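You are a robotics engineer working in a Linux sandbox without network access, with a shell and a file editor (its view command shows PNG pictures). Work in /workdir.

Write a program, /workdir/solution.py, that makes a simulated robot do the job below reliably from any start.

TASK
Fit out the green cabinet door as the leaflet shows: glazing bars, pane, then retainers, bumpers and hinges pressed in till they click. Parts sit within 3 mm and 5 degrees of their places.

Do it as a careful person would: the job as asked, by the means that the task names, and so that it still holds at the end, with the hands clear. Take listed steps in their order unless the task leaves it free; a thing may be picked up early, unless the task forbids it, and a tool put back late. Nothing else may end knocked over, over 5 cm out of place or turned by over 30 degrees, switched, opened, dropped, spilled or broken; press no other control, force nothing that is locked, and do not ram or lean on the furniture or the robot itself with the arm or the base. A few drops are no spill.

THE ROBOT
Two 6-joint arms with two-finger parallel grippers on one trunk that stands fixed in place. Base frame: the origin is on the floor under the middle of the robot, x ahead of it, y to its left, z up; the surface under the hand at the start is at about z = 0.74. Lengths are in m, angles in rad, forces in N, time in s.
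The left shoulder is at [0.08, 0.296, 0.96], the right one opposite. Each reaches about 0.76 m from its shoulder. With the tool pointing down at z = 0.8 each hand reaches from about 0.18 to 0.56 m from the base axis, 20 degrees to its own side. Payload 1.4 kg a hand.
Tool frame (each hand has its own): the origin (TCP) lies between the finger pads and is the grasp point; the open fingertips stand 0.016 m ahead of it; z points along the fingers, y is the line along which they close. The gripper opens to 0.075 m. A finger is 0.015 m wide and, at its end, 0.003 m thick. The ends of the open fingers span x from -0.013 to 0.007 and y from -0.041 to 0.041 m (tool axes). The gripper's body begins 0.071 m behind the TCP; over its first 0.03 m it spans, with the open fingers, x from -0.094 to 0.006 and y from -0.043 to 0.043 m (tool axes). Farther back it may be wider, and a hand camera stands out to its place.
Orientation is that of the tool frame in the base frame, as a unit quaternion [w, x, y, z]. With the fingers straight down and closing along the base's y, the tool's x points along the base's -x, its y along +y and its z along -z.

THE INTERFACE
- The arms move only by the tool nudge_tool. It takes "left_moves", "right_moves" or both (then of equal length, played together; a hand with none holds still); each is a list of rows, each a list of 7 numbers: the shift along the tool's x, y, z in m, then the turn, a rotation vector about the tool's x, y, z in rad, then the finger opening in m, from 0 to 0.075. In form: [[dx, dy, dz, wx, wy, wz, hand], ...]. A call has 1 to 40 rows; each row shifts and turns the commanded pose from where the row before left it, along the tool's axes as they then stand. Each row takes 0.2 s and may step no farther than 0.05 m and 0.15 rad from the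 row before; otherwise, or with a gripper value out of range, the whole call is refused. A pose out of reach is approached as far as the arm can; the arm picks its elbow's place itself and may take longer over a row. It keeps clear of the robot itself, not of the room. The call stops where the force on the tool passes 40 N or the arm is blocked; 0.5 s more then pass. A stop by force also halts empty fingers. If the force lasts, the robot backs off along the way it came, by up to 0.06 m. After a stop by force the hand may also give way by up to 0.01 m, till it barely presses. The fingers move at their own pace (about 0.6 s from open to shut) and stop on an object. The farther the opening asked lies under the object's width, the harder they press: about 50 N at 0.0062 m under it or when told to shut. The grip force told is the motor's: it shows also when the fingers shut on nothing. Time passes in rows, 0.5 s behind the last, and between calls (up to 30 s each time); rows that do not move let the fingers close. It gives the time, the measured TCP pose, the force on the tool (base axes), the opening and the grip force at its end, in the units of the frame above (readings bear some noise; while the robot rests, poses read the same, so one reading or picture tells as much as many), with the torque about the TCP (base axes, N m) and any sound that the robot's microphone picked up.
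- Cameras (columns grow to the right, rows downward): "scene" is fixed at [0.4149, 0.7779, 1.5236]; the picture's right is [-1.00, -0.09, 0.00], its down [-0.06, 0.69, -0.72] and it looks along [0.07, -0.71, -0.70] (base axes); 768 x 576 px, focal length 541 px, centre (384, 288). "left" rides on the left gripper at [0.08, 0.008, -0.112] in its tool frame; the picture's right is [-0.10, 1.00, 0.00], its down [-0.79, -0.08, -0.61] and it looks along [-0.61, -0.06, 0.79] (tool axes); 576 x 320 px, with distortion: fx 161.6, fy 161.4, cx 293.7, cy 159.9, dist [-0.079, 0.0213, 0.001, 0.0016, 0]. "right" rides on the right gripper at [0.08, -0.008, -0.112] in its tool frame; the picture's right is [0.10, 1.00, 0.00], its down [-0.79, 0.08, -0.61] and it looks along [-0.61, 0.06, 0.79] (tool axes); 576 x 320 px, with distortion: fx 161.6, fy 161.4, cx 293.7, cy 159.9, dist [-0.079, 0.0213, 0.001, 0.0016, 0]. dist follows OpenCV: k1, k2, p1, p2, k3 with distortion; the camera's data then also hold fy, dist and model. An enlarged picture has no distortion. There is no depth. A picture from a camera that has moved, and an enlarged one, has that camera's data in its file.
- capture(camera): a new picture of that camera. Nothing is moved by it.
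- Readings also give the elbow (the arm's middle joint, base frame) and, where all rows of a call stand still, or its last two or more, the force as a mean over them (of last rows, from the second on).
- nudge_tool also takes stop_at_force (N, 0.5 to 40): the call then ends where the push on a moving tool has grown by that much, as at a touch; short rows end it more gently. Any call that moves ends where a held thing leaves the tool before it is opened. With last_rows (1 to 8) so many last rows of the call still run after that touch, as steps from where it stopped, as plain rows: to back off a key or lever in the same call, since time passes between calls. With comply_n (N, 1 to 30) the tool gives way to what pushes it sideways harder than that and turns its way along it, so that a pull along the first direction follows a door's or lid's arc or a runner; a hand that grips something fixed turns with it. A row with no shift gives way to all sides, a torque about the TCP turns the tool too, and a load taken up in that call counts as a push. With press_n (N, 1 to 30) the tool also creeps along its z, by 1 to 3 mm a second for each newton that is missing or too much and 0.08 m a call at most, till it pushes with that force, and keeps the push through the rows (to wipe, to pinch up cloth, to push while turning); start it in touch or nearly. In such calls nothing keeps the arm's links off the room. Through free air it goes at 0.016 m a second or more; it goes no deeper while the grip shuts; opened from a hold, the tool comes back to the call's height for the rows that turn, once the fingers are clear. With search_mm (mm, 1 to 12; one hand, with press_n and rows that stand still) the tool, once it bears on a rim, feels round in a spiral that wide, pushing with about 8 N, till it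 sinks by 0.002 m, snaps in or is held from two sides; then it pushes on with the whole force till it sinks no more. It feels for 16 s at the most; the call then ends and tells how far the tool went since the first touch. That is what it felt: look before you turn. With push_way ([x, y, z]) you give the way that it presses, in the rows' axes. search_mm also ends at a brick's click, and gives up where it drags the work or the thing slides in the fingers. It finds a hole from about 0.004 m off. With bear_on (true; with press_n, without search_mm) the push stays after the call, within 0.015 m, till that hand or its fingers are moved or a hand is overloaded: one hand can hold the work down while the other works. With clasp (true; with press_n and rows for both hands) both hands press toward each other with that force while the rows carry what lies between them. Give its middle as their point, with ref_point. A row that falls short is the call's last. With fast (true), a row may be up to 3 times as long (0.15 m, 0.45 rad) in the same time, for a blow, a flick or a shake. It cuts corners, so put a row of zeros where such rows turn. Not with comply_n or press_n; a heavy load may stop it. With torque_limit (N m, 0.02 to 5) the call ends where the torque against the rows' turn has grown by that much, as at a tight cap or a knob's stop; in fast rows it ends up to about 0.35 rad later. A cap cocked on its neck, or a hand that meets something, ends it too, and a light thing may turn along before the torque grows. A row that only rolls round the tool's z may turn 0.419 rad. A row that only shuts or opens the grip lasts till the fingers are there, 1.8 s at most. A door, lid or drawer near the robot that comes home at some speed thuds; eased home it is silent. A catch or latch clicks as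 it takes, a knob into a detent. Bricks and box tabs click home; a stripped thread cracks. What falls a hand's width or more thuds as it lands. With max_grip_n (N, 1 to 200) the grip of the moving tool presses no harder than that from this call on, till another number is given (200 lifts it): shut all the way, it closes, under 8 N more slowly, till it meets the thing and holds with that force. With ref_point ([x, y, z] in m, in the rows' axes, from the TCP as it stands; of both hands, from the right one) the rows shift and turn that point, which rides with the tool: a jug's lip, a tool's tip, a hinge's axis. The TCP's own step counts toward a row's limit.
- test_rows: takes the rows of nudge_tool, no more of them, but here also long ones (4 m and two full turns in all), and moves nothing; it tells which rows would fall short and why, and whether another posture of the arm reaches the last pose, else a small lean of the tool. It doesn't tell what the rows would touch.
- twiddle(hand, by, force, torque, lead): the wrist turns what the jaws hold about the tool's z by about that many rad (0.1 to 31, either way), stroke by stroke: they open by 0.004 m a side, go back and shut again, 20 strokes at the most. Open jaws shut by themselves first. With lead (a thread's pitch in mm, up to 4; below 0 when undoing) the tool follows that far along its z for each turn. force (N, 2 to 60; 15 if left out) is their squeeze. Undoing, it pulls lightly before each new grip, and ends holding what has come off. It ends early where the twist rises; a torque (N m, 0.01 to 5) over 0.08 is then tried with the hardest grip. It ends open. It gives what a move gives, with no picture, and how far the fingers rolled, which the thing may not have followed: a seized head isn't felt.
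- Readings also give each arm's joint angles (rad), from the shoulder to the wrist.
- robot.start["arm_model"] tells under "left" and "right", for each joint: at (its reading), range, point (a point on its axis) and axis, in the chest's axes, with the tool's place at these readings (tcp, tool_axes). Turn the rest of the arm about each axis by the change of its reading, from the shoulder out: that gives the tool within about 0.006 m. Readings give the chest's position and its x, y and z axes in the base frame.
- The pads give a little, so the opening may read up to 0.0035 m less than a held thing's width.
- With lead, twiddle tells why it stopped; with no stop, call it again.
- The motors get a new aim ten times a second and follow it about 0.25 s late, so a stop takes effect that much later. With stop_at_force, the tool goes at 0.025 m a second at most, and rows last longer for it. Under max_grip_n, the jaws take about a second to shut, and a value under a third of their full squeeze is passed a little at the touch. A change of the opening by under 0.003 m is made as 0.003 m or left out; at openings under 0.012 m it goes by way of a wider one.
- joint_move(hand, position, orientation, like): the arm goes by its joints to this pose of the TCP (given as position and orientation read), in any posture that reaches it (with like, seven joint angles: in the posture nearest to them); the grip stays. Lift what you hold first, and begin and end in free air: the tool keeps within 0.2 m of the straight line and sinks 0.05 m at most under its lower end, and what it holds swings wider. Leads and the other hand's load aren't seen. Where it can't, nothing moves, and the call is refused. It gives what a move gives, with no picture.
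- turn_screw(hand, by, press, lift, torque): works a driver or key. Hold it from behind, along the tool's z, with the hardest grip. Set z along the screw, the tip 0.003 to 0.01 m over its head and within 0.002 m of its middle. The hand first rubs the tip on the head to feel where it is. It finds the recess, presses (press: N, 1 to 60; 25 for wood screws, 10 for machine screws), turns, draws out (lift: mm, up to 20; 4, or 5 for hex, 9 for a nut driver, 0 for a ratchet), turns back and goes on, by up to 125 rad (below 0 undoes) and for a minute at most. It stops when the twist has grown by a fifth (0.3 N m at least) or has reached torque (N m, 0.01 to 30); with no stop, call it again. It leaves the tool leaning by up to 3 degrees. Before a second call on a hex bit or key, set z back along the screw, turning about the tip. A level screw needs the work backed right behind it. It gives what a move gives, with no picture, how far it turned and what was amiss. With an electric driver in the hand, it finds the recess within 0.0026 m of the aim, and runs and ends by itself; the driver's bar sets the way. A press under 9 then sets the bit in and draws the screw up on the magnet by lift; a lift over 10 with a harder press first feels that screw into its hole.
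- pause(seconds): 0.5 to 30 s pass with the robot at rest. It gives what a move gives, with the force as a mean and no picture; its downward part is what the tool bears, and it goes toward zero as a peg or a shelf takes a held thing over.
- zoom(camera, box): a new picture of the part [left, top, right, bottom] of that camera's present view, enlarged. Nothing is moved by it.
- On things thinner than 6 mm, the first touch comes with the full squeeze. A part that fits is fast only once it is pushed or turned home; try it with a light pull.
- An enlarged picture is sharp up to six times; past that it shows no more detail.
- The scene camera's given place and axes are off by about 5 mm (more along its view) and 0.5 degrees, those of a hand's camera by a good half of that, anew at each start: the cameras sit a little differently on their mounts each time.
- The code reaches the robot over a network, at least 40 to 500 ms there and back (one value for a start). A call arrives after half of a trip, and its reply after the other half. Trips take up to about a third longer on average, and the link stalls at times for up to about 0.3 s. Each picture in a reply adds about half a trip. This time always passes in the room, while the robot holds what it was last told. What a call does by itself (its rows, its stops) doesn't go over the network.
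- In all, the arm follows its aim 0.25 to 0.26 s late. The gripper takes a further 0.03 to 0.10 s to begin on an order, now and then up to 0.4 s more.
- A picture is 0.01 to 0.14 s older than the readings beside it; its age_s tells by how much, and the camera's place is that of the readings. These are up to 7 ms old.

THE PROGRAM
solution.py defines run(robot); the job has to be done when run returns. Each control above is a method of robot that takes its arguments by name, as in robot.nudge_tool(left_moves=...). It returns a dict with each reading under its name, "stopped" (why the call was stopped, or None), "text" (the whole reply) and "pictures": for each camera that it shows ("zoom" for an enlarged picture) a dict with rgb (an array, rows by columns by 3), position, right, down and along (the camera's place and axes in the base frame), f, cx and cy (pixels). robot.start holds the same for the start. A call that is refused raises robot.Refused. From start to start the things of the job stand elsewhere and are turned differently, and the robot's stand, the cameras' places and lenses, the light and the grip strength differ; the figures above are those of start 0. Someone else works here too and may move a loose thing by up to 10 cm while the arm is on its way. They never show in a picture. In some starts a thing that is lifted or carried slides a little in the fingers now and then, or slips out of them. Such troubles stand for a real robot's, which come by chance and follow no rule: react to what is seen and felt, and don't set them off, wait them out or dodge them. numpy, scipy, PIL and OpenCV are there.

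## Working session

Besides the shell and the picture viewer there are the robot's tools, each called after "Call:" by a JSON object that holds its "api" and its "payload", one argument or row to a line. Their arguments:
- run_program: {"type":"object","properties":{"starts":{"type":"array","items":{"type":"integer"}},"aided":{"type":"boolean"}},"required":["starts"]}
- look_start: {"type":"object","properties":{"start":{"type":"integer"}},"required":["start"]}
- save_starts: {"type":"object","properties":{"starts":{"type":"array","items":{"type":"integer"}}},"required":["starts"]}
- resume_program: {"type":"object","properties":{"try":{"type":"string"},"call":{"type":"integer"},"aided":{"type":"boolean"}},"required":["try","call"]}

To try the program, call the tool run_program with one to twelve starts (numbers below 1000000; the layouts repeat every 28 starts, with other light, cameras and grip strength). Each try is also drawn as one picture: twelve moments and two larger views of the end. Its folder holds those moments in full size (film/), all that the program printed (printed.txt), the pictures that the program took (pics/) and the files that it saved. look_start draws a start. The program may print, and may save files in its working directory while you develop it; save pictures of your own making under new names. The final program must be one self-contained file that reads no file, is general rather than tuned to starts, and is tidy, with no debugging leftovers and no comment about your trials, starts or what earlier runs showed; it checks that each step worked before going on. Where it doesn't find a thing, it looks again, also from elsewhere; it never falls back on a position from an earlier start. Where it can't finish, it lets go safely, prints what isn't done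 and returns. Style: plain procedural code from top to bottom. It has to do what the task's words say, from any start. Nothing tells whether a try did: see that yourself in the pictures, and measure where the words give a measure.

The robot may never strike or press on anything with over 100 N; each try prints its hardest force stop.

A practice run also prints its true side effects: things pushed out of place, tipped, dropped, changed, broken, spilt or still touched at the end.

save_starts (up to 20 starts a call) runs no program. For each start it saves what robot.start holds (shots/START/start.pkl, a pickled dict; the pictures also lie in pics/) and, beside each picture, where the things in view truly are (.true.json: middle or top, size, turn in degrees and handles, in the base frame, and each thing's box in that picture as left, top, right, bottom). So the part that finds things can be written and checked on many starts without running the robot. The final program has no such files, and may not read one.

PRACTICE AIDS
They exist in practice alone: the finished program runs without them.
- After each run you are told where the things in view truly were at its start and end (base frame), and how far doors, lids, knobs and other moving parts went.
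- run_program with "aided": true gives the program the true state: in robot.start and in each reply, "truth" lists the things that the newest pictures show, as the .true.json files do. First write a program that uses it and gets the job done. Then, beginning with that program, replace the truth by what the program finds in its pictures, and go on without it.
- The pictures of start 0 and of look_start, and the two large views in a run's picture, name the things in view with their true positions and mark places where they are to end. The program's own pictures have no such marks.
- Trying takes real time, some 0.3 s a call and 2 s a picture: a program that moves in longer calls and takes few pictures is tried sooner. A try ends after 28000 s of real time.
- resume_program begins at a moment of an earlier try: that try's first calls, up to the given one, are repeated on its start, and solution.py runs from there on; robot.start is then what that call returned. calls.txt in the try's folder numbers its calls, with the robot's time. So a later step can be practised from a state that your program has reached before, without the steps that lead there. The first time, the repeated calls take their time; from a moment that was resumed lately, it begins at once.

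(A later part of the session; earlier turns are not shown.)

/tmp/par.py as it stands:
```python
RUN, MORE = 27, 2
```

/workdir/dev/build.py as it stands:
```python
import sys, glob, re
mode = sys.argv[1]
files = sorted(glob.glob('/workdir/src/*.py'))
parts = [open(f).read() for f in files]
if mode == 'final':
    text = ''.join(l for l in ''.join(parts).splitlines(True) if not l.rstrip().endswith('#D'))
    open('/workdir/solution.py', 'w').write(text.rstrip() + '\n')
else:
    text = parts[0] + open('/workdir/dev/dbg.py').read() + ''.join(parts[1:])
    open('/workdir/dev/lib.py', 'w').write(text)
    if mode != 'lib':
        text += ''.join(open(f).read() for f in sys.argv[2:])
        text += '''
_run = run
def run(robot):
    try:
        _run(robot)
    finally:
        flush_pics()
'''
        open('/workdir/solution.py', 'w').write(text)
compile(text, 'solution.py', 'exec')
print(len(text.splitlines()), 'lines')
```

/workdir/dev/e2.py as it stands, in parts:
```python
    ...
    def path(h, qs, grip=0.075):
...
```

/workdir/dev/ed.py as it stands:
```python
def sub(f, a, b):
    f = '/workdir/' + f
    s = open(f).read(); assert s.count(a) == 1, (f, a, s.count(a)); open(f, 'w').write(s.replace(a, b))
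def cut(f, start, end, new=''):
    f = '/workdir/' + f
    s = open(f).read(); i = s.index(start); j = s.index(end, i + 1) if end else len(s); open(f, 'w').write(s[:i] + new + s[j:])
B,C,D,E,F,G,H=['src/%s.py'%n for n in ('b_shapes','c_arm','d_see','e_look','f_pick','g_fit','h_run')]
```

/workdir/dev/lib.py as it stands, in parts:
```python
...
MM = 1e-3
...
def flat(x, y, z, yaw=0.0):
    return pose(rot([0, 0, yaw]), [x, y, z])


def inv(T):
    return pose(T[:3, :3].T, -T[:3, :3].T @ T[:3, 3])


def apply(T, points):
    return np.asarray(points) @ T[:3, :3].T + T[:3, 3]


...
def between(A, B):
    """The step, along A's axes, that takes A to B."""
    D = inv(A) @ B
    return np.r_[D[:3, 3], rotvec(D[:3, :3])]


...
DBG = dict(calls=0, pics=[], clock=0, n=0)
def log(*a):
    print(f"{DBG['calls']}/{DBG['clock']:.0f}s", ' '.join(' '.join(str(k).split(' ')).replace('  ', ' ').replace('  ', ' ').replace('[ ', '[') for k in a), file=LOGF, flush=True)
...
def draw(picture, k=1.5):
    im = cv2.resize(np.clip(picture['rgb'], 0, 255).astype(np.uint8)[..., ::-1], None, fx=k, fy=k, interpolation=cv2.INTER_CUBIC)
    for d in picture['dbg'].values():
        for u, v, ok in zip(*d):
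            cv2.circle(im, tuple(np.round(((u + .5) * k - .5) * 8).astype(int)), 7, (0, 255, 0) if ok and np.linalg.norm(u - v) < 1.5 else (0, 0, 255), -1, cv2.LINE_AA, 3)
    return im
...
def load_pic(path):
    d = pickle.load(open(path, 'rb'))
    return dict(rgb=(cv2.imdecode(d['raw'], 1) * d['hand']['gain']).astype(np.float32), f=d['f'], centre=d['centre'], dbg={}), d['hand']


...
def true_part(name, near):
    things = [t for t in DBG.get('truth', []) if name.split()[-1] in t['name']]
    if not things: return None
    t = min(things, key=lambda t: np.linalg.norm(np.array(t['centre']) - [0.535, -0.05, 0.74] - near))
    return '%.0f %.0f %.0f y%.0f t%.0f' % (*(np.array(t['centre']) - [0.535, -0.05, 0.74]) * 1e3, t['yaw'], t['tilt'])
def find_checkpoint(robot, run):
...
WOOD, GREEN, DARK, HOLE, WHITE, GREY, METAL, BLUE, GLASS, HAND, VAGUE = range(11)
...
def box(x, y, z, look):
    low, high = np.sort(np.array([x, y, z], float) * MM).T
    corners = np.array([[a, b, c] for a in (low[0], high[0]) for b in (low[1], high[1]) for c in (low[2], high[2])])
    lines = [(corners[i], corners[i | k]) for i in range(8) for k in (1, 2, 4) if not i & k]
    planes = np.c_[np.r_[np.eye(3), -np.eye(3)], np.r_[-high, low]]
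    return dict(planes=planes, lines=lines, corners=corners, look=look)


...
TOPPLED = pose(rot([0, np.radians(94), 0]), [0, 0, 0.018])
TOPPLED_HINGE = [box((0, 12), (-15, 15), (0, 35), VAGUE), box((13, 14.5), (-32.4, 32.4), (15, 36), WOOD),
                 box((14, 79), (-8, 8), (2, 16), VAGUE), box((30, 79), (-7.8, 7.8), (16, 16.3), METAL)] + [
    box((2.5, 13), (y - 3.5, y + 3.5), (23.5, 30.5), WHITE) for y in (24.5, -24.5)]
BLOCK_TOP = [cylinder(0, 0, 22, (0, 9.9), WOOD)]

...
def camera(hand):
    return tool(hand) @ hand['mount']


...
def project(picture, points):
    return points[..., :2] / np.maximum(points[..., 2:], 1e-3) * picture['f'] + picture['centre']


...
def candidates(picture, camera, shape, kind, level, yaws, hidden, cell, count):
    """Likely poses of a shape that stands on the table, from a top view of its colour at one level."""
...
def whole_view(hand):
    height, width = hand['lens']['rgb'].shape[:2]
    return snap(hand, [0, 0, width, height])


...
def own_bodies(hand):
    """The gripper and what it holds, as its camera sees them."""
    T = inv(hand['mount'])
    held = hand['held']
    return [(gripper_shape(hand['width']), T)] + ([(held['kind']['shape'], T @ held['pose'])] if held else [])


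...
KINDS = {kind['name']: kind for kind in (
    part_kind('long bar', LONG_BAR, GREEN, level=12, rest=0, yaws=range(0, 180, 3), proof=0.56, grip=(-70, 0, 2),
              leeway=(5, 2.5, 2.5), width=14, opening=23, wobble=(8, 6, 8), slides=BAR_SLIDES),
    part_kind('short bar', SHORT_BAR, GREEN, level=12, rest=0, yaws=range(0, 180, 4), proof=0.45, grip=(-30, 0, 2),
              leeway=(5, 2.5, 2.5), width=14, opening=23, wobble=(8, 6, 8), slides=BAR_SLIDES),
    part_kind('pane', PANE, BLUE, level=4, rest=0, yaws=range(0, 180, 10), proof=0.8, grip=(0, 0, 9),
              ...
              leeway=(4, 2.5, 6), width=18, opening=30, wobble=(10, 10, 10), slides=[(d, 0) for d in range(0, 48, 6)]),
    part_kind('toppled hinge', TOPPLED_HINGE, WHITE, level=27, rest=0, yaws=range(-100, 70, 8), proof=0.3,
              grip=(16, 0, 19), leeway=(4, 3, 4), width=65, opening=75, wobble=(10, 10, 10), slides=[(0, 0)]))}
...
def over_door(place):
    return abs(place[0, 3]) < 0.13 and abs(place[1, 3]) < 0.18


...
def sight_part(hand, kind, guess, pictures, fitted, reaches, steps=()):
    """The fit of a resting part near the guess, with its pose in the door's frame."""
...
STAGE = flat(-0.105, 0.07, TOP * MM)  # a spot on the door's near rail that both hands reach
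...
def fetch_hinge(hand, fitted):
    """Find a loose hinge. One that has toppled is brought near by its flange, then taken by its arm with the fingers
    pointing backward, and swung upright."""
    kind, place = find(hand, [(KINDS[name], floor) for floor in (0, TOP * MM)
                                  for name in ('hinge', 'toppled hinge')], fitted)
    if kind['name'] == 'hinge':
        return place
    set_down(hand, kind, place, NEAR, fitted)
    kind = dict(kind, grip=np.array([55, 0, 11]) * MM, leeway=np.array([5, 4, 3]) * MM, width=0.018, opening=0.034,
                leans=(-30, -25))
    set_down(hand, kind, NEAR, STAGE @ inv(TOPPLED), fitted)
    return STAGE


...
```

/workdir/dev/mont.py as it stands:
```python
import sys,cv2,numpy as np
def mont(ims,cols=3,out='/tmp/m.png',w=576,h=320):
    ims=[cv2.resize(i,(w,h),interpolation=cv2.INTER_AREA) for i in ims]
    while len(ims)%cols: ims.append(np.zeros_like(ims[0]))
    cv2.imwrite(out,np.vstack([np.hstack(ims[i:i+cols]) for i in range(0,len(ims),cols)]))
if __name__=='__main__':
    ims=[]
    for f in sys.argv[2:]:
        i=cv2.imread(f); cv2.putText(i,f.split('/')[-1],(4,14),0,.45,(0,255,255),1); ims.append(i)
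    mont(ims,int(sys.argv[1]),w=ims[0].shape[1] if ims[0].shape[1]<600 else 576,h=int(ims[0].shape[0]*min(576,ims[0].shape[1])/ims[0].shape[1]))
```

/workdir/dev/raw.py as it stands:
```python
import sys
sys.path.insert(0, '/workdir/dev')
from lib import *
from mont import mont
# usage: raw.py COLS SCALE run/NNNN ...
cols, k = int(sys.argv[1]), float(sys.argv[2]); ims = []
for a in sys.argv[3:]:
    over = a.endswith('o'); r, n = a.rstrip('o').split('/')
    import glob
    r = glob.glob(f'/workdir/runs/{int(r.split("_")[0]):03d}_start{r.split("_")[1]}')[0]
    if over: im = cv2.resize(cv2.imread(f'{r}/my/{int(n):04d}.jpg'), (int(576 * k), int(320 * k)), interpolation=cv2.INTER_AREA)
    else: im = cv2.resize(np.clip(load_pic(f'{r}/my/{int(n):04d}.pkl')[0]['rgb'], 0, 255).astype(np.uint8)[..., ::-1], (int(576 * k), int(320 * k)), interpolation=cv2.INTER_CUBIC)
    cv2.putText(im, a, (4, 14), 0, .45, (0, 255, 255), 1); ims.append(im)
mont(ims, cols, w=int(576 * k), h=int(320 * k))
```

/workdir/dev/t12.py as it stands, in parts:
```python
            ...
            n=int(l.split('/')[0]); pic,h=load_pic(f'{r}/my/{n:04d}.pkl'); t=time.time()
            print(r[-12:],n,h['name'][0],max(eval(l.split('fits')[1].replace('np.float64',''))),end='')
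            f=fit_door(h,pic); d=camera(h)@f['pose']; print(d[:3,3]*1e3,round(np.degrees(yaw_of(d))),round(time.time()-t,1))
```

```bash
cd /workdir/dev; PYTHONPATH=. python3 - <<'EOF'
from ed import *
sub(H,"""    kind = dict(kind, grip=np.array([55, 0, 11]) * MM, leeway=np.array([5, 4, 3]) * MM, width=0.018, opening=0.034,
                leans=(-30, -25))""","""    kind = dict(kind, grip=np.array([60, 0, 10]) * MM, leeway=np.array([6, 4, 3]) * MM, width=0.018, opening=0.034,
                leans=(-16,))""")
EOF
cat > e29.py <<'EOF'

def scene(hand, tag):
    r = hand['robot'].zoom(camera='scene', box=[250., 170., 490., 350.]); DBG['calls'] += 1
    cv2.imwrite('my/scene%04d_%s.jpg' % (DBG['calls'], tag), r['pictures']['zoom']['rgb'][..., ::-1])
_let_go, _take_hold = let_go, take_hold
def let_go(hand):
    scene(hand, 'letgo'); _let_go(hand); scene(hand, 'after')
def take_hold(hand, *a):
    try:
        return _take_hold(hand, *a)
    finally:
        scene(hand, 'hold')
def run(robot):
    state = find_checkpoint(robot, RUN)
    hands = DBG['hands'] = dict(left=state[0], right=state[1])
    fitted = state[-1]
    hand = hands['left']; hand['mishaps'] = 0
    try:
        real = find
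        globals()['find'] = lambda hand, sorts, fitted: real(hand, sorts[1:], fitted)
        fetch_hinge(hand, fitted)
        whole_view(hand); log('END', true_part('hinge', STAGE[:3, 3]))
    except Exception as t:
        log('CRASH', __import__('traceback').format_exc()[-400:])
EOF
cd ..; echo "RUN = 51" > /tmp/par.py; python3 dev/build.py dev dev/e27.py dev/e29.py /tmp/par.py; grep CHECKP runs/051_*/log.txt | grep toppled
```

```text
1666 lines
runs/051_start59/log.txt:35/54s CHECKPOINT toppled 35
runs/051_start62/log.txt:38/59s CHECKPOINT toppled 38
runs/051_start63/log.txt:37/59s CHECKPOINT toppled 37
runs/051_start64/log.txt:37/57s CHECKPOINT toppled 37
```

Call:
{"api": "resume_program", "payload": {
  "try": "051_start59",
  "call": 35,
  "aided": true
}}

```text
start 59: the program ran to its end; ended at 142 s after 74 calls; force stops 0; side effects: none; picture: runs/053_start59/film.png
truly, at the start (base frame, m): long glazing bar middle [0.521, 0.196, 0.746], turned -2.0 degrees; short glazing bar middle [0.516, 0.153, 0.746], turned -90.0 degrees; short glazing bar middle [0.457, 0.291, 0.746], turned -85.0 degrees; clear pane middle [0.436, -0.38, 0.757], turned -5.0 degrees; glass retainer middle [0.39, 0.4, 0.758], turned -92.0 degrees; glass retainer middle [0.442, 0.398, 0.758], turned -92.0 degrees; glass retainer middle [0.494, 0.396, 0.758], turned -92.0 degrees; glass retainer middle [0.388, 0.352, 0.758], turned -92.0 degrees; stem bumper middle [0.44, 0.35, 0.757], turned -92.0 degrees; stem bumper middle [0.492, 0.348, 0.757], turned -92.0 degrees; cup hinge middle [0.711, 0.227, 0.78], turned -79.0 degrees; cup hinge middle [0.61, 0.361, 0.78], turned -91.0 degrees; fittings block middle [0.441, 0.374, 0.748], turned -92.0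 degrees; green door frame middle [0.535, -0.05, 0.751], turned -90.0 degrees
truly, at the end (base frame, m): long glazing bar middle [0.521, 0.196, 0.746], turned -2.0 degrees; short glazing bar middle [0.516, 0.153, 0.746], turned -90.0 degrees; short glazing bar middle [0.457, 0.291, 0.746], turned -85.0 degrees; clear pane middle [0.436, -0.38, 0.757], turned -5.0 degrees; glass retainer middle [0.39, 0.4, 0.758], turned -92.0 degrees; glass retainer middle [0.442, 0.398, 0.758], turned -92.0 degrees; glass retainer middle [0.494, 0.396, 0.758], turned -92.0 degrees; glass retainer middle [0.388, 0.352, 0.758], turned -92.0 degrees; stem bumper middle [0.44, 0.35, 0.757], turned -92.0 degrees; stem bumper middle [0.492, 0.348, 0.757], turned -92.0 degrees; cup hinge middle [0.711, 0.227, 0.78], turned -79.0 degrees; cup hinge middle [0.426, 0.018, 0.802], turned -90.0 degrees; green door frame middle [0.535, -0.05, 0.751], turned -90.0 degrees; fittings block middle [0.441, 0.374, 0.748], turned -92.0 degrees
```

```bash
cd /workdir; cut -c1-170 runs/053_start59/log.txt | tail -42; python3 - <<'EOF'
import cv2,glob,numpy as np
fs=sorted(glob.glob('/workdir/runs/053_start59/my/scene*'))
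ims=[cv2.resize(cv2.imread(f),(512,384)) for f in fs]
for i,f in zip(ims,fs): cv2.putText(i,f[-18:],(4,14),0,.5,(0,255,255),1)
cv2.imwrite('/tmp/m.png',np.vstack([np.hstack(ims[:3]),np.hstack(ims[3:6])]))
EOF
```

```text
40/59s  cand toppled hinge [257.4 167.3] 36 0.52
40/59s  part 0.0 0 [257.4 167.3 0. ] [0. 0. 0. -0. -0. 0.] 0.0
40/59s  cand toppled hinge [273.4 195.3] -100 0.52
40/59s  part 0.0 0 [273.4 195.3 0. ] [-0. 0. 0. -0. 0. 0.] 0.0
40/59s  cand toppled hinge [-10.6 455.3] -92 0.51
40/59s  part 0.0 0 [-10.6 454.8 -0. ] [0.6 0. -0. -0. 0. 1.2] 0.0
40/59s TRUTH [0.678, 0.349, 0.757] -91.0 94
41/59s PICK left toppled hinge [103.5 399.7 0. ] yaw -1 tilt 30
46/65s PIC 46 [103.5 399.7 0. ] -1.0
48/67s PIC 48 [103.5 399.7 0. ] -1.0
49/69s  hover [-0.5 -1.2 10.1 -13.6 2.3 -3. ]
50/69s PIC 50 [103.5 399.7 0. ] -1.0
50/69s TRUTH [0.678, 0.349, 0.757] -91.0 94
51/70s  hover [-0.4 1.9 -6.8 10.7 -2.9 1.5]
52/70s PIC 52 [103.5 399.7 0. ] -1.0
52/70s TRUTH [0.678, 0.349, 0.757] -91.0 94
53/73s  grasp miss [-0.6 0.3 -0.7]
54/74s  width 0.0651 54.6 [28.5 -0.4 23.7]
58/77s  held 0.3 36 [-0.3 -0.1 0. 0.5 2.5 -0.2] slid 0.32 37 [-1.9 -0.3 3.4 -3. 40.7 1.5]
58/77s  up [139.7 399. 108.1] 1 truth 138 398 106 y-90 t95
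63/86s  door 0.7 186 [5.8 -1.9 0.2 0.8 1.9 12.9]
63/86s  held 0.35 47 [-0.9 -0.3 -0.2 -5.6 -0.8 4.7] slid 0.29 41 [1.6 0.4 1. 2.9 28.6 -1.3]
63/86s  at [0.5 2.2 10.9 -10.1 7. 14.4] truth -163 265 26 y-179 t94 est [-162. 264.9 28.6] 1
66/92s  set [1.1 -0.5 2.7 -2.4 -7.9 -1.3] [5.7, 0.1, -0.7]
73/97s STAGED [-165. 305. 0.] -167 265 17 y-180 t94
75/99s PICK left toppled hinge [-165. 305. 0.] yaw -90 tilt -16
80/105s PIC 80 [-165. 305. 0.] -90.0
82/107s PIC 82 [-165. 305. 0.] -90.0
84/108s PIC 84 [-165. 305. 0.] -90.0
84/108s TRUTH [0.368, 0.215, 0.757] -180.0 94
86/110s PIC 86 [-167. 304.5 0. ] -90.0
86/110s TRUTH [0.368, 0.215, 0.757] -180.0 94
87/113s  grasp miss [-1. -1.1 -0.7]
88/114s  width 0.0173 55.5 [60.1 1.3 40.9]
92/117s  held 0.33 25 [0.9 0.3 0.1 -0.1 1.6 -0.6] slid 0.57 47 [-2.4 -0.2 3.6 0.7 31.2 2.6]
92/117s  up [-165.8 262.6 116.6] 0 truth -163 263 114 y-180 t93
96/128s  door 0.81 735 [2.1 -1. -4.5 5.3 -3.3 -4.5]
96/128s  held 0.18 23 [0.9 0. 0.1 0.4 2. 2.2] slid 0.19 24 [0.2 -0.3 3.5 -0.1 32.5 2.5]
96/128s  at [2.4 2.9 -0.7 -3.7 6.5 -23.1] truth -111 72 62 y-90 t1 est [-106.9 72.1 64. ] 94
100/136s  set [2.6 -2.1 -2.3 2.6 -8.4 8.8] [2.7, -2.7, -2.1]
107/140s STAGED [-87. 70. 23.3] -109 68 62 y-90 t0
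109/142s END -109 68 62 y-90 t0
```

View /tmp/m.png

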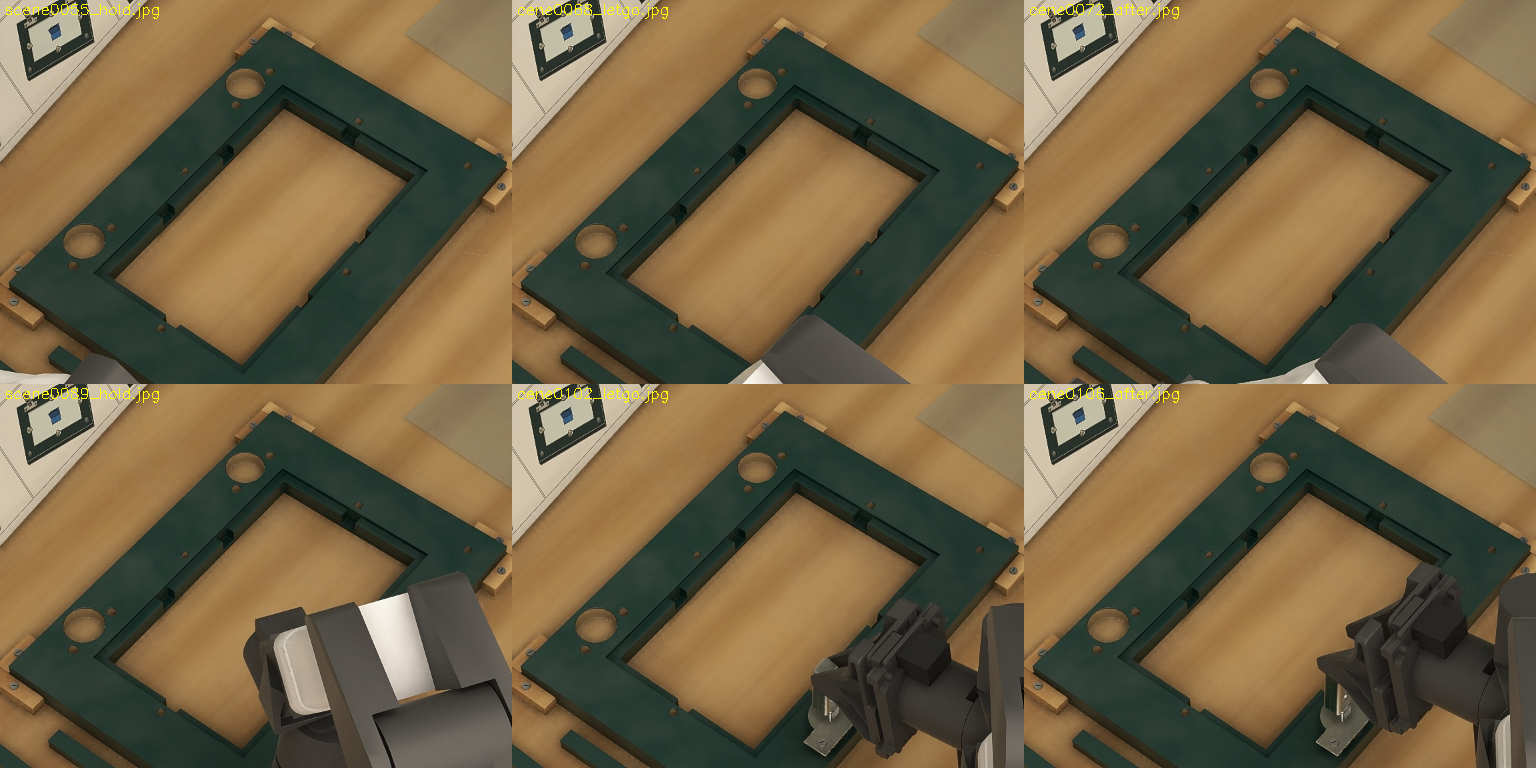

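```bash
cd /workdir; grep -h " PIC " runs/051_start6[234]/log.txt | head -40 | cut -c1-60 | tr '\n' ';'; python3 dev/raw.py 4 0.8 53_59/46 53_59/48 53_59/50 53_59/52 51_62/49 51_62/51 51_62/53 51_62/55 51_63/48 51_63/50 51_63/52 51_63/54 51_64/48 51_64/50 51_64/52 51_64/54 53_59/80 53_59/82 53_59/84 53_59/86
```

```text
49/72s PIC 49 [143. 383.9 0. ] -16.0;51/74s PIC 51 [143. 383.9 0. ] -16.0;53/76s PIC 53 [143. 383.9 0. ] -16.0;55/77s PIC 55 [143. 383.9 0. ] -16.0;48/74s PIC 48 [170.8 325.1 0. ] 26.999999999999993;50/76s PIC 50 [170.8 325.1 0. ] 26.999999999999993;52/77s PIC 52 [170.8 325.1 0. ] 26.999999999999993;54/79s PIC 54 [170.8 325.1 0. ] 26.999999999999993;83/124s PIC 83 [-165. 305. 0.] -90.0;85/126s PIC 85 [-165. 305. 0.] -90.0;87/128s PIC 87 [-165. 305. 0.] -90.0;89/130s PIC 89 [-169.4 294.3 0. ] -85.0;93/135s PIC 93 [-169.4 294.3 0. ] -85.0;100/144s PIC 100 [-167.8 294.4 0. ] -86.0;107/153s PIC 107 [-168.4 293.3 0. ] -85.0;48/70s PIC 48 [115.5 404.9 0. ] -13.0;50/72s PIC 50 [115.5 404.9 0. ] -13.0;52/74s PIC 52 [115.5 404.9 0. ] -13.0;54/76s PIC 54 [115.5 404.9 0. ] -13.0;58/81s PIC 58 [115.5 404.9 0. ] -13.0;89/125s PIC 89 [-165. 305. 0.] -90.0;91/126s PIC 91 [-165. 305. 0.] -90.0;93/128s PIC 93 [-165. 305. 0.] -90.0;95/130s PIC 95 [-160.7 305.5 0. ] -89.0;101/137s PIC 101 [-160.7 305.5 0. ] -89.0;105/142s PIC 105 [-160.7 305.5 0. ] -89.0;110/149s PIC 110 [-160.7 305.5 0. ] -89.0;
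```

View /tmp/m.png

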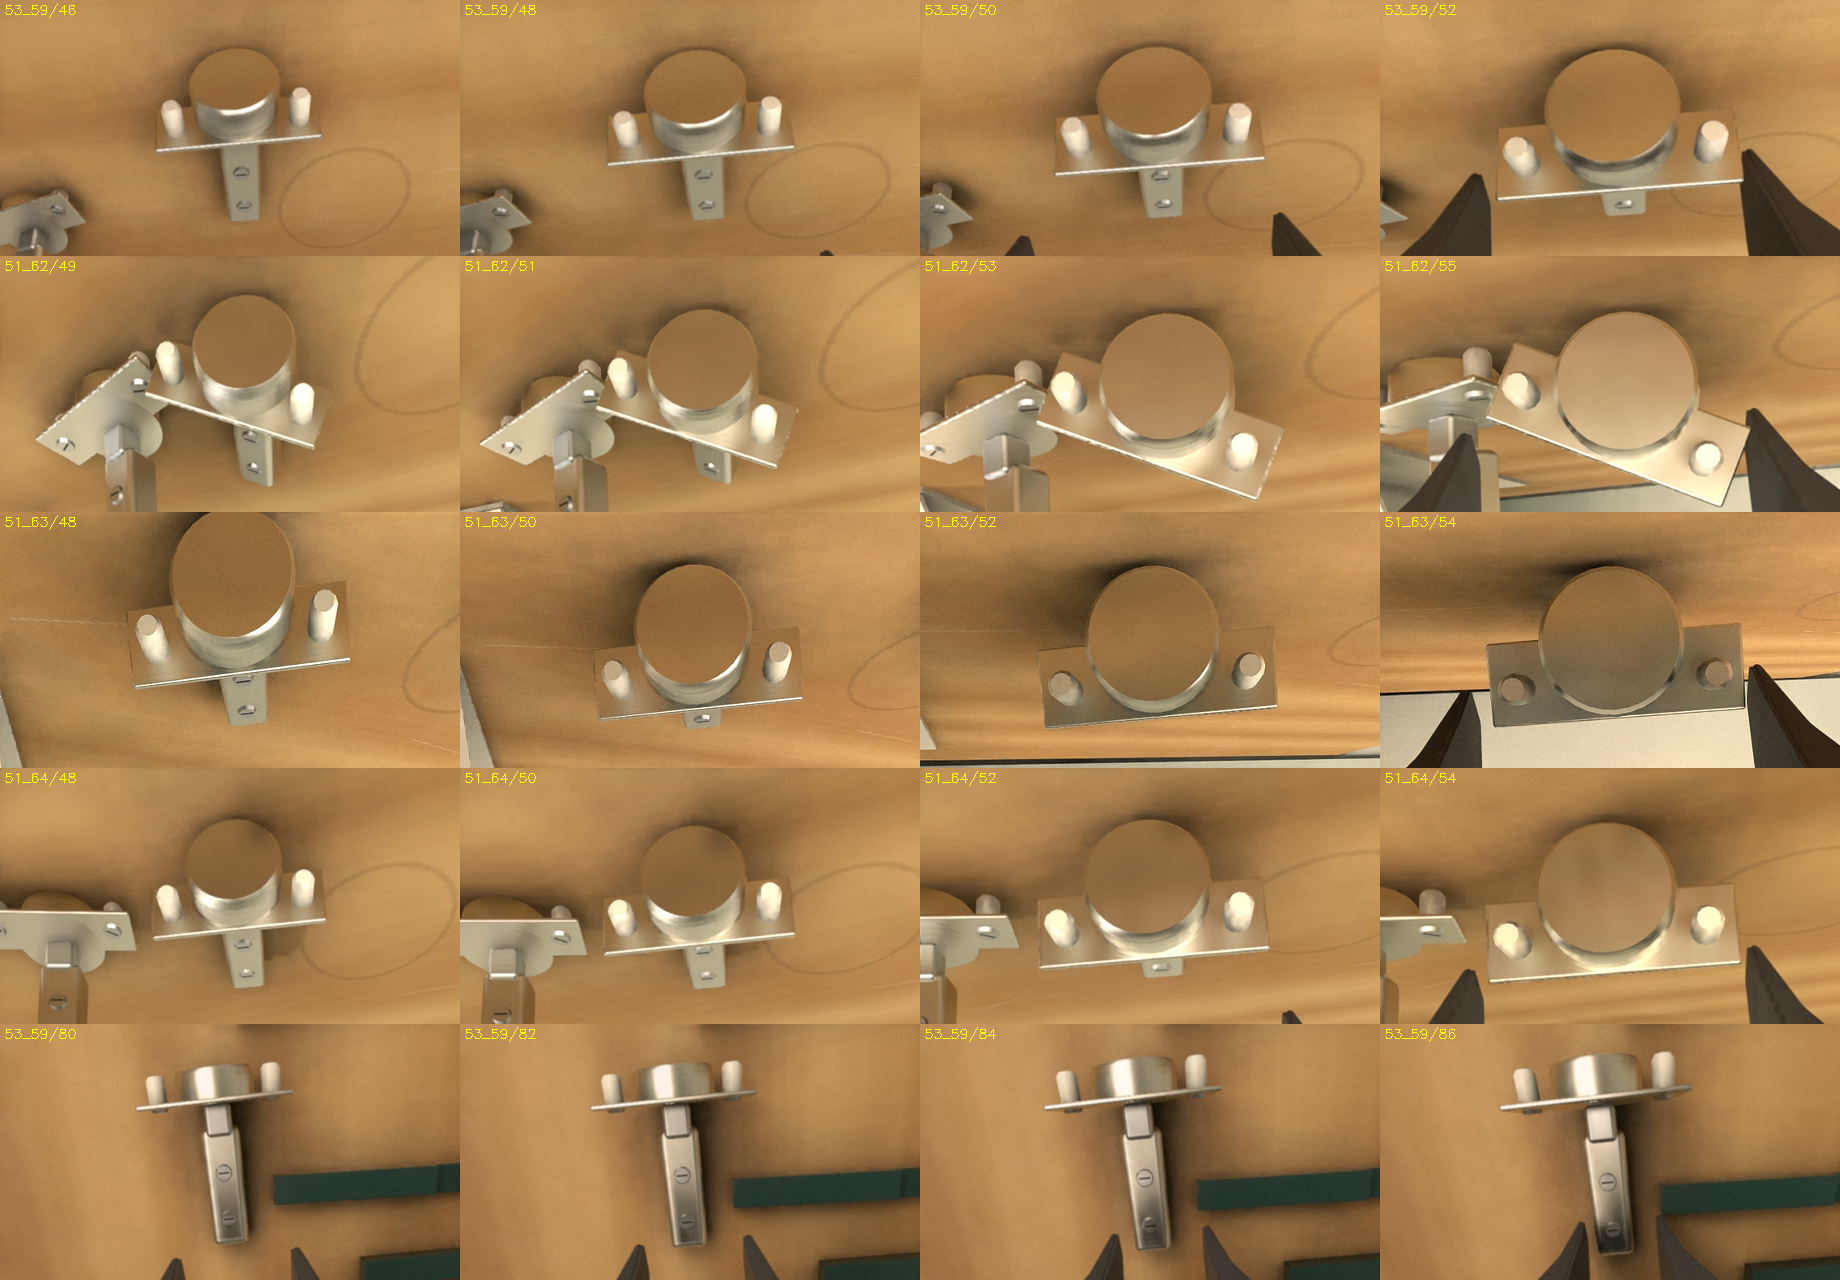

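```bash
cd /workdir; cat > /tmp/t7.py <<'EOF'
import sys,glob; sys.path.insert(0,'/workdir/dev')
from lib import *
from mont import mont
cases=[('053_start59',(103.5,399.7,-1),(46,48)),('051_start62',(143,383.9,-16),(49,51)),('051_start63',(170.8,325.1,27),(48,50)),('051_start64',(115.5,404.9,-13),(48,50)),
('053_start59',(-167,304.5,-90),(80,82,86)),('051_start63',(-169.4,294.3,-85),(83,85)),('051_start64',(-160.7,305.5,-89),(89,91,95))]
SH=[box((0, 12), (-15, 15), (0, 35), VAGUE), box((13, 14.5), (-32.4, 32.4), (15, 36), WOOD),
    box((14, 79), (-7.5, 7.5), (2, 15.7), WOOD), box((26, 79), (-7.5, 7.5), (15.7, 16), METAL)] + [box((2.5, 13), (y - 3.3, y + 3.3), (24, 30), WHITE) for y in (24.5, -24.5)]
exec(open('/tmp/sh.py').read())
kind=dict(KINDS['toppled hinge'],shape=SH)
tiles=[]; rng=np.random.default_rng(0)
for r,(x,y,a),ns in cases:
    truth=flat(x*MM,y*MM,0,np.radians(a))
    for n in ns:
        pic,hand=load_pic('/workdir/runs/%s/my/%04d.pkl'%(r,n))
        steps=np.diag([0.008, 0.005, 0.004, 0, 0, 0])[[2, 0, 1]]
        res=[]
        for k in range(6):
            g=truth@flat(*rng.normal(0,1,2)*[.006,.003],0,rng.normal(0,.08))
            f=sight_part(hand,kind,g,[pic],[],(20,12,8,5,3),steps); e=between(truth,f['pose'])
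            res.append([*e[:3]*1e3,np.degrees(e[5]),f['share']*100,f['weakest']*100])
        f=sight_part(hand,kind,truth,[pic],[],(20,12,8,5,3),steps)
        print(r,n,np.mean(res,0),np.std(res,0)[:4],np.min(res,0)[4:])
        tiles.append(draw(pic,.8))
mont(tiles,4,w=460,h=256)
EOF
echo > /tmp/sh.py; python3 /tmp/t7.py
```

```text
053_start59 46 [-0.1  3.   2.5  0.  67.2 30.8] [0.1 0.  0.1 0. ] [66.7 28.3]
053_start59 48 [ 0.5  3.3  1.8  0.3 55.3 21.6] [0.1 0.  0.1 0. ] [54.5 18.9]
051_start62 49 [ 1.   4.  -0.5  2.5 25.2 11. ] [11.4  2.3  0.5  2.6] [22.1  6.1]
051_start62 51 [-7.2  1.2 -0.9  1.4 20.3 13.6] [8.9 5.9 0.4 4.8] [15.3  9.5]
051_start63 48 [ 1.1  2.1  0.4  0.7 51.1 27.7] [0.2 0.  0.2 0.1] [49.1 24.3]
051_start63 50 [ 1.   2.3  0.1  0.6 57.5 38.9] [0.4 0.  0.2 0.1] [56.3 37.7]
051_start64 48 [-0.2  2.8  2.4  0.3 48.1 26. ] [0.4 0.1 0.4 0.1] [46.5 24.1]
051_start64 50 [-2.2  2.7  2.9  0.7 46.3 22.6] [4.7 0.5 1.  0.2] [15.  13.8]
053_start59 80 [-3.8 -5.1  1.9  0.3 59.8 43.6] [0.1 0.  0.2 0. ] [59.2 42.5]
053_start59 82 [-3.3 -5.3  1.7  0.5 58.9 35. ] [0.  0.  0.1 0. ] [56.5 31.1]
053_start59 86 [-3.1 -2.5  3.   0.6 52.8 24.2] [1.3 6.6 1.2 0.1] [13.5 10.8]
051_start63 83 [-5.  -2.   2.   1.  47.2 42.8] [1.4 0.1 0.7 0.4] [46.  40.3]
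051_start63 85 [-5.9 -2.3  2.5  1.4 44.1 42.2] [0.  0.  0.1 0. ] [42.9 41.1]
051_start64 89 [-2.6 -1.7  3.1 -0.8 50.2 35.1] [0.1 0.  0.3 0. ] [48.5 29.4]
051_start64 91 [-2.5 -1.8  4.8 -0.5 50.8 47.3] [0. 0. 0. 0.] [50.  45.2]
051_start64 95 [-1.9 -1.5  4.2 -0.7 62.3 58.2] [0.  0.  0.1 0. ] [60.5 55.5]
```

View /tmp/m.png

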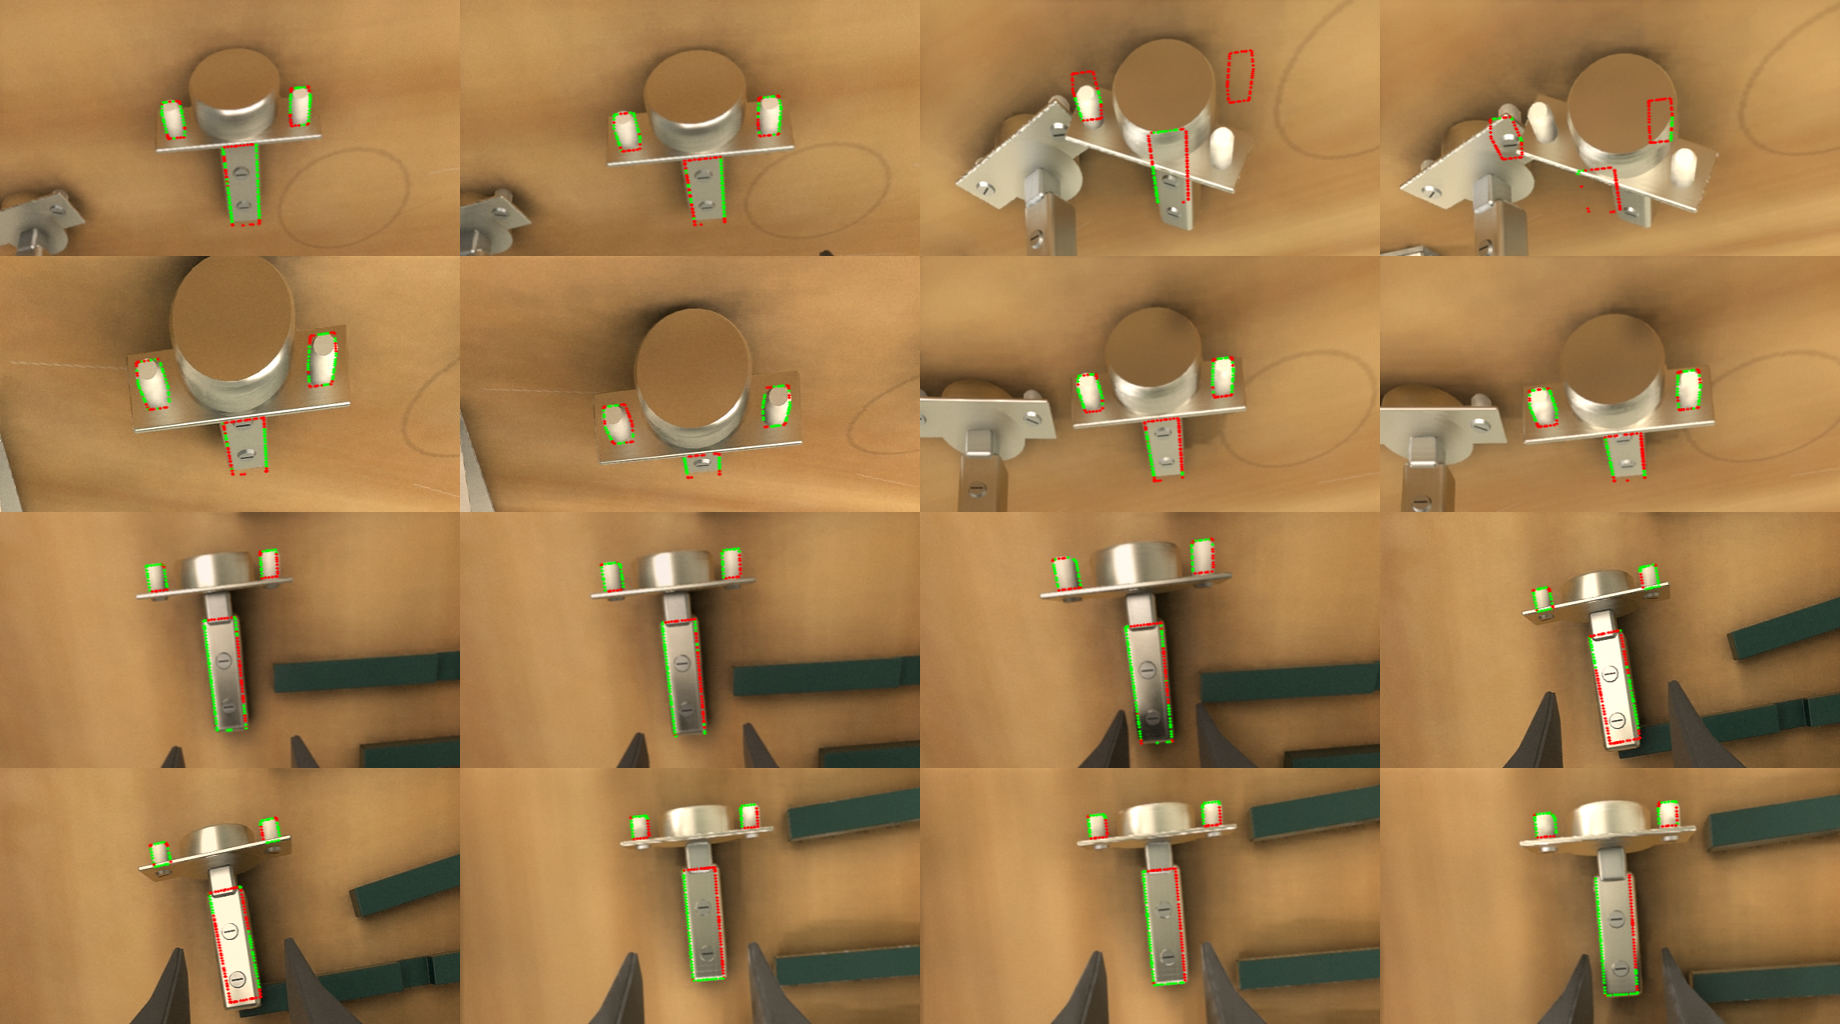

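```bash
cd /workdir; cat > /tmp/t8.py <<'EOF'
import sys,glob; sys.path.insert(0,'/workdir/dev')
from lib import *
cases=[('053_start59',(103.5,399.7,-1),(46,48)),('051_start63',(170.8,325.1,27),(48,50)),('051_start64',(115.5,404.9,-13),(48,50)),
('053_start59',(-167,304.5,-90),(80,82)),('051_start64',(-160.7,305.5,-89),(89,91))]
def shape(p):
    aw,az,ax,dx0,dx1,dz,dr,dq,dy=p
    return [box((0, 12), (-15, 15), (0, 35), VAGUE), box((13, 14.5), (-32.4, 32.4), (15, 36), VAGUE if MODE&1 else WOOD),
    box((14, ax), (-aw, aw), (2, az-.3), VAGUE if MODE&2 else WOOD), box((14, ax), (-aw, aw), (az-.3, az), METAL)] + [box((dx0, dx1), (y - a, y + a), (dz-b, dz+b), WHITE) for y in (dy, -dy) for a,b in ((dr,dq),(dq,dr))]
data=[(flat(x*MM,y*MM,0,np.radians(a)),*load_pic('/workdir/runs/%s/my/%04d.pkl'%(r,n))) for r,(x,y,a),ns in cases for n in ns]
def ev(p):
    kind=dict(KINDS['toppled hinge'],shape=shape(p),proof=-1)
    fs=[sight_part(hand,kind,truth,[pic],[],(20,12,8,5,3)) for truth,pic,hand in data]
    return np.mean([f['share'] for f in fs]),fs
MODE=int(sys.argv[1])
p=np.array([8.3,15.5,78,2.5,13,27,3.6,2,24.5]); best=ev(p)[0]
for it in range(2):
  for i,s in enumerate([.4,1,1,.7,1.5,1,.25,.5,.3]):
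    for sg in (1,-1):
        while True:
            q=p.copy(); q[i]+=sg*s; v=ev(q)[0]
            if v>best+.002: p,best=q,v
            else: break
fs=ev(p)[1]
print(MODE,round(best,2),list(p.round(2)),[(round(f['share'],2),round(f['weakest'],2),round(f['pose'][2,3]*1e3,1)) for f in fs])
EOF
for m in 0 1 2; do python3 /tmp/t8.py $m | sed 's/np.float64//g' & done; wait
```

```text
1 0.82 [(8.3), (13.5), (79.0), (2.5), (13.0), (27.0), (3.6), (2.0), (24.5)] [((0.85), (0.75), (2.2)), ((0.89), (0.84), (1.6)), ((0.87), (0.77), (0.4)), ((0.91), (0.68), (0.1)), ((0.71), (0.56), (1.2)), ((0.93), (0.83), (1.1)), ((0.79), (0.56), (3.1)), ((0.78), (0.6), (2.8)), ((0.76), (0.72), (4.6)), ((0.74), (0.71), (5.4))]
2 0.73 [(8.3), (14.5), (79.0), (2.5), (14.5), (28.0), (3.6), (2.0), (24.8)] [((0.78), (0.44), (-0.4)), ((0.8), (0.52), (-0.5)), ((0.73), (0.46), (-1.6)), ((0.69), (0.46), (-1.3)), ((0.74), (0.44), (0.3)), ((0.8), (0.43), (1.1)), ((0.67), (0.23), (2.2)), ((0.74), (0.4), (1.6)), ((0.68), (0.51), (4.2)), ((0.65), (0.56), (4.4))]
0 0.73 [(8.3), (13.5), (79.0), (3.2), (14.5), (27.0), (3.6), (2.0), (24.5)] [((0.77), (0.51), (2.2)), ((0.79), (0.53), (2.1)), ((0.77), (0.46), (0.8)), ((0.64), (0.41), (0.2)), ((0.77), (0.42), (2.5)), ((0.83), (0.44), (2.9)), ((0.64), (0.28), (1.2)), ((0.63), (0.36), (1.0)), ((0.75), (0.55), (6.0)), ((0.76), (0.54), (6.4))]
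```

```bash
cd /workdir/dev; PYTHONPATH=. python3 - <<'EOF'
from ed import *
cut(B,"TOPPLED_HINGE = ","BLOCK_TOP","""TOPPLED_HINGE = [box((0, 12), (-15, 15), (0, 35), VAGUE), box((13, 14.5), (-32.4, 32.4), (15, 36), VAGUE),
                 box((14, 79), (-8.3, 8.3), (2, 14), WOOD), box((14, 79), (-8.3, 8.3), (14, 14.3), METAL)] + [
    box((2.5, 13), (y - a, y + a), (27 - b, 27 + b), WHITE) for y in (24.5, -24.5) for a, b in ((3.6, 2), (2, 3.6))]
""")
sub(F,"""TOPPLED_HINGE, WHITE, level=27, rest=0, yaws=range(-100, 70, 8), proof=0.3,""","""TOPPLED_HINGE, METAL, level=15, rest=0, yaws=range(-100, 70, 6), proof=0.4,""")
EOF
cd ..; python3 dev/build.py lib; cat > /tmp/t9.py <<'EOF'
import sys,glob; sys.path.insert(0,'/workdir/dev')
from lib import *
from mont import mont
cases={'050_start59':((141,393,-2),(40,42,44,46)),'050_start62':((185,380,-17),(43,45)),'050_start63':((206,342,29),(42,44,46)),
'051_start59':((143,399,-1),(38,40)),'051_start62':((181,373,-16),(41,43)),'051_start63':((206,343,27),(40,42)),'051_start64':((154,396,-13),(40,42))}
tiles=[]
for r,((x,y,a),ns) in cases.items():
    truth=flat(x*MM,y*MM,0,np.radians(a))@flat(-0.0395,0,0)
    for n in ns:
        try: pic,hand=load_pic('/workdir/runs/%s/my/%04d.pkl'%(r,n))
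        except Exception: continue
        if abs(pic['f']-hand['lens']['f']*2)>60: print('skip',r,n,pic['f']); continue
        for name in ('toppled hinge','hinge'):
          kind=KINDS[name]; out=[]
          for p,s in candidates(pic,camera(hand),kind['shape'],METAL,kind['level'],kind['yaws'],own_bodies(hand),0.002,6):
            if s<0.5 or over_door(p): continue
            f=sight_part(hand,kind,p,[pic],[],(8,5,3,2),np.diag([.008,.005,0,0,0,0])[:int(sys.argv[1])])
            d=between(truth,p); e=between(truth,f['pose'])
            near=np.linalg.norm(d[:2])<0.03+0.04*(name=='hinge')
            if near or f['share']>.5: out.append(('*' if near else '')+'%.2f/%.2f/%.2f/%d'%(s,f['share'],f['weakest'],f['count'])+(' (%.0f %.0f %.0f -> %.0f %.0f %.0f)'%(*d[:2]*1e3,np.degrees(d[5]),*e[:2]*1e3,np.degrees(e[5])) if near and name!='hinge' else ''))
          print(r,n,name[:3],*out)
        f=sight_part(hand,KINDS['toppled hinge'],truth,[pic],[],(8,5,3,2)); print('     from truth', round(f['share'],2),round(f['weakest'],2), between(truth,f['pose'])*1e3)
        pic['dbg']={k:v for k,v in pic['dbg'].items() if k==id(TOPPLED_HINGE)}
        u=project(pic,apply(inv(camera(hand)),np.array([x,y,17])*MM))
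        tiles.append(cv2.getRectSubPix(draw(pic,3),(300,300),tuple(map(float,u*3))))
mont(tiles,6,w=300,h=300)
EOF
python3 /tmp/t9.py 1
```

```text
1609 lines
050_start59 40 top 0.82/0.52/0.44/22 *0.80/0.82/0.29/47 (-1 1 4 -> 2 1 3) 0.60/0.75/0.00/15 *0.55/0.30/0.09/17 (0 25 -20 -> 3 23 -19)
050_start59 40 hin 0.88/1.00/0.91/26 *0.58/0.72/0.69/41
     from truth 0.66 0.26 [ 1.7  3.9  0.1 -0.  -0.   0.4]
050_start59 42 top 0.83/0.63/0.51/20 *0.74/0.70/0.27/57 (-0 5 -2 -> -7 3 1) 0.59/0.57/-0.00/20 *0.57/0.20/0.00/12 (3 29 -26 -> 5 34 -25)
050_start59 42 hin 0.91/1.00/0.90/24 *0.61/0.61/0.47/17 0.51/0.56/0.38/19
     from truth 0.73 0.02 [-0.2  2.3 -0.1  0.   0.1 22.8]
050_start59 44 top
050_start59 44 hin
     from truth 0.0 0.0 [ 0.  0.  0.  0. -0. -0.]
050_start59 46 top *0.87/0.55/0.36/26 (1 6 -2 -> 9 2 1) 0.81/0.58/0.52/32
050_start59 46 hin 0.97/0.97/0.90/33 *0.61/0.47/0.31/14
     from truth 0.43 0.11 [ 3.7  0.   0.3  0.1 -0.2 71.2]
050_start62 43 top *0.76/0.54/0.48/21 (1 -24 -59 -> 1 -26 -59) 0.65/0.56/0.00/9
050_start62 43 hin *0.92/1.00/0.91/24 0.64/0.55/0.47/17 0.59/0.63/0.42/17
     from truth 1.0 0.87 [-1.8  6.9  0.1  0.1  0.  -0.5]
050_start63 42 top 0.81/0.58/0.44/26 *0.68/0.97/0.88/36 (-3 17 -9 -> -1 12 -6) *0.62/0.82/0.55/31 (5 -6 15 -> 1 -7 12) 0.57/1.00/0.01/11
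050_start63 42 hin 0.94/0.86/0.71/24 0.64/0.57/0.43/29 *0.59/0.89/0.80/34 0.58/0.86/0.77/19
     from truth 1.0 0.86 [-0.2  3.3 -0.1 -0.1  0.2 36. ]
050_start63 44 top 0.82/0.80/0.61/20 *0.77/1.00/0.90/60 (-4 11 -3 -> -2 6 1) *0.65/0.72/0.34/39 (1 -12 21 -> -1 -9 16) 0.62/0.64/0.47/29 0.60/0.63/0.00/19
050_start63 44 hin 0.92/1.00/0.86/23 *0.62/0.72/0.68/31
     from truth 1.0 0.87 [-2.   4.3 -0.3 -0.2  0.1 38.9]
051_start59 38 top 0.83/0.50/0.43/22 *0.70/1.00/0.90/56 (-1 7 -3 -> 2 4 -0) 0.59/0.73/-0.00/16 *0.55/0.40/0.33/21 (-0 -19 21 -> 4 -18 20)
051_start59 38 hin 0.84/1.00/0.89/26 0.64/0.53/0.41/23 *0.61/0.75/0.59/21 0.53/0.63/0.46/19
     from truth 1.0 0.9 [ 1.8  3.7  0.1  0.1  0.1 -1.7]
051_start59 40 top 0.82/0.70/0.53/21 *0.82/1.00/0.86/62 (-0 6 -3 -> 1 4 -0) 0.60/0.58/-0.00/21
051_start59 40 hin 0.90/1.00/0.91/26 *0.58/0.70/0.40/16
     from truth 1.0 0.8 [1.2 4.2 0.1 0.1 0.  0.4]
051_start62 41 top *0.64/0.54/0.47/22 (3 -18 -60 -> 1 -20 -59)
051_start62 41 hin *0.80/0.91/0.78/21
     from truth 0.68 0.47 [ 6.   3.4  0.4  0.   0.  44.4]
051_start62 43 top *0.72/0.84/0.62/42 (0 -1 6 -> 1 2 4) *0.64/0.47/0.40/28 (3 25 -18 -> 3 18 -11) 0.62/0.58/0.38/34 0.57/0.70/0.56/16
051_start62 43 hin *0.86/0.70/0.56/19 *0.66/0.58/0.44/18 0.63/0.50/0.35/16
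     from truth 0.65 0.19 [ 2.6  4.   0.4  0.  -0.1 35.1]
051_start63 40 top 0.82/0.59/0.55/22 *0.71/0.76/0.66/29 (-2 17 -13 -> -1 14 -10) *0.63/0.94/0.70/34 (4 -7 11 -> -0 -6 9) 0.58/0.63/0.10/17 0.57/0.92/0.00/11
051_start63 40 hin 0.95/0.90/0.78/26 0.63/0.51/0.43/25 *0.61/0.87/0.81/33 0.58/0.54/0.36/15 0.54/0.73/0.58/24
     from truth 0.97 0.73 [-1.8  0.2 -0.1 -0.1  0.1 42. ]
051_start63 42 top 0.82/0.69/0.60/20 *0.75/1.00/0.89/59 (-5 11 -7 -> -2 4 0) *0.65/0.75/0.51/44 (1 -12 17 -> -1 -8 13) 0.64/0.60/0.37/28
051_start63 42 hin 0.92/1.00/0.91/36 0.65/0.55/0.48/18 *0.60/0.79/0.69/30
     from truth 1.0 0.87 [-1.7  2.5 -0.2 -0.1  0.1 26.5]
051_start64 40 top 0.82/0.57/0.51/27 *0.66/0.29/0.26/12 (-2 -18 21 -> 3 -17 21) *0.65/1.00/0.88/47 (3 12 -9 -> 0 5 -1)
051_start64 40 hin 0.95/0.92/0.78/23 *0.66/0.54/0.39/14 0.62/0.61/0.38/17 0.59/0.50/0.44/12
     from truth 0.98 0.86 [-1.1  4.5  0.1  0.  -0.  -4.1]
051_start64 42 top 0.80/0.89/0.78/33 *0.72/0.98/0.91/55 (-2 6 -3 -> -2 3 0) 0.70/0.77/0.54/30 0.64/0.58/0.48/21 *0.62/0.27/0.23/15 (-4 -21 21 -> -2 -21 20)
051_start64 42 hin 0.94/1.00/0.89/25 *0.64/0.43/0.34/9 0.61/0.54/0.15/29 0.52/0.53/0.13/20
     from truth 1.0 0.9 [-1.7  2.4 -0.1 -0.   0.  12.4]
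```

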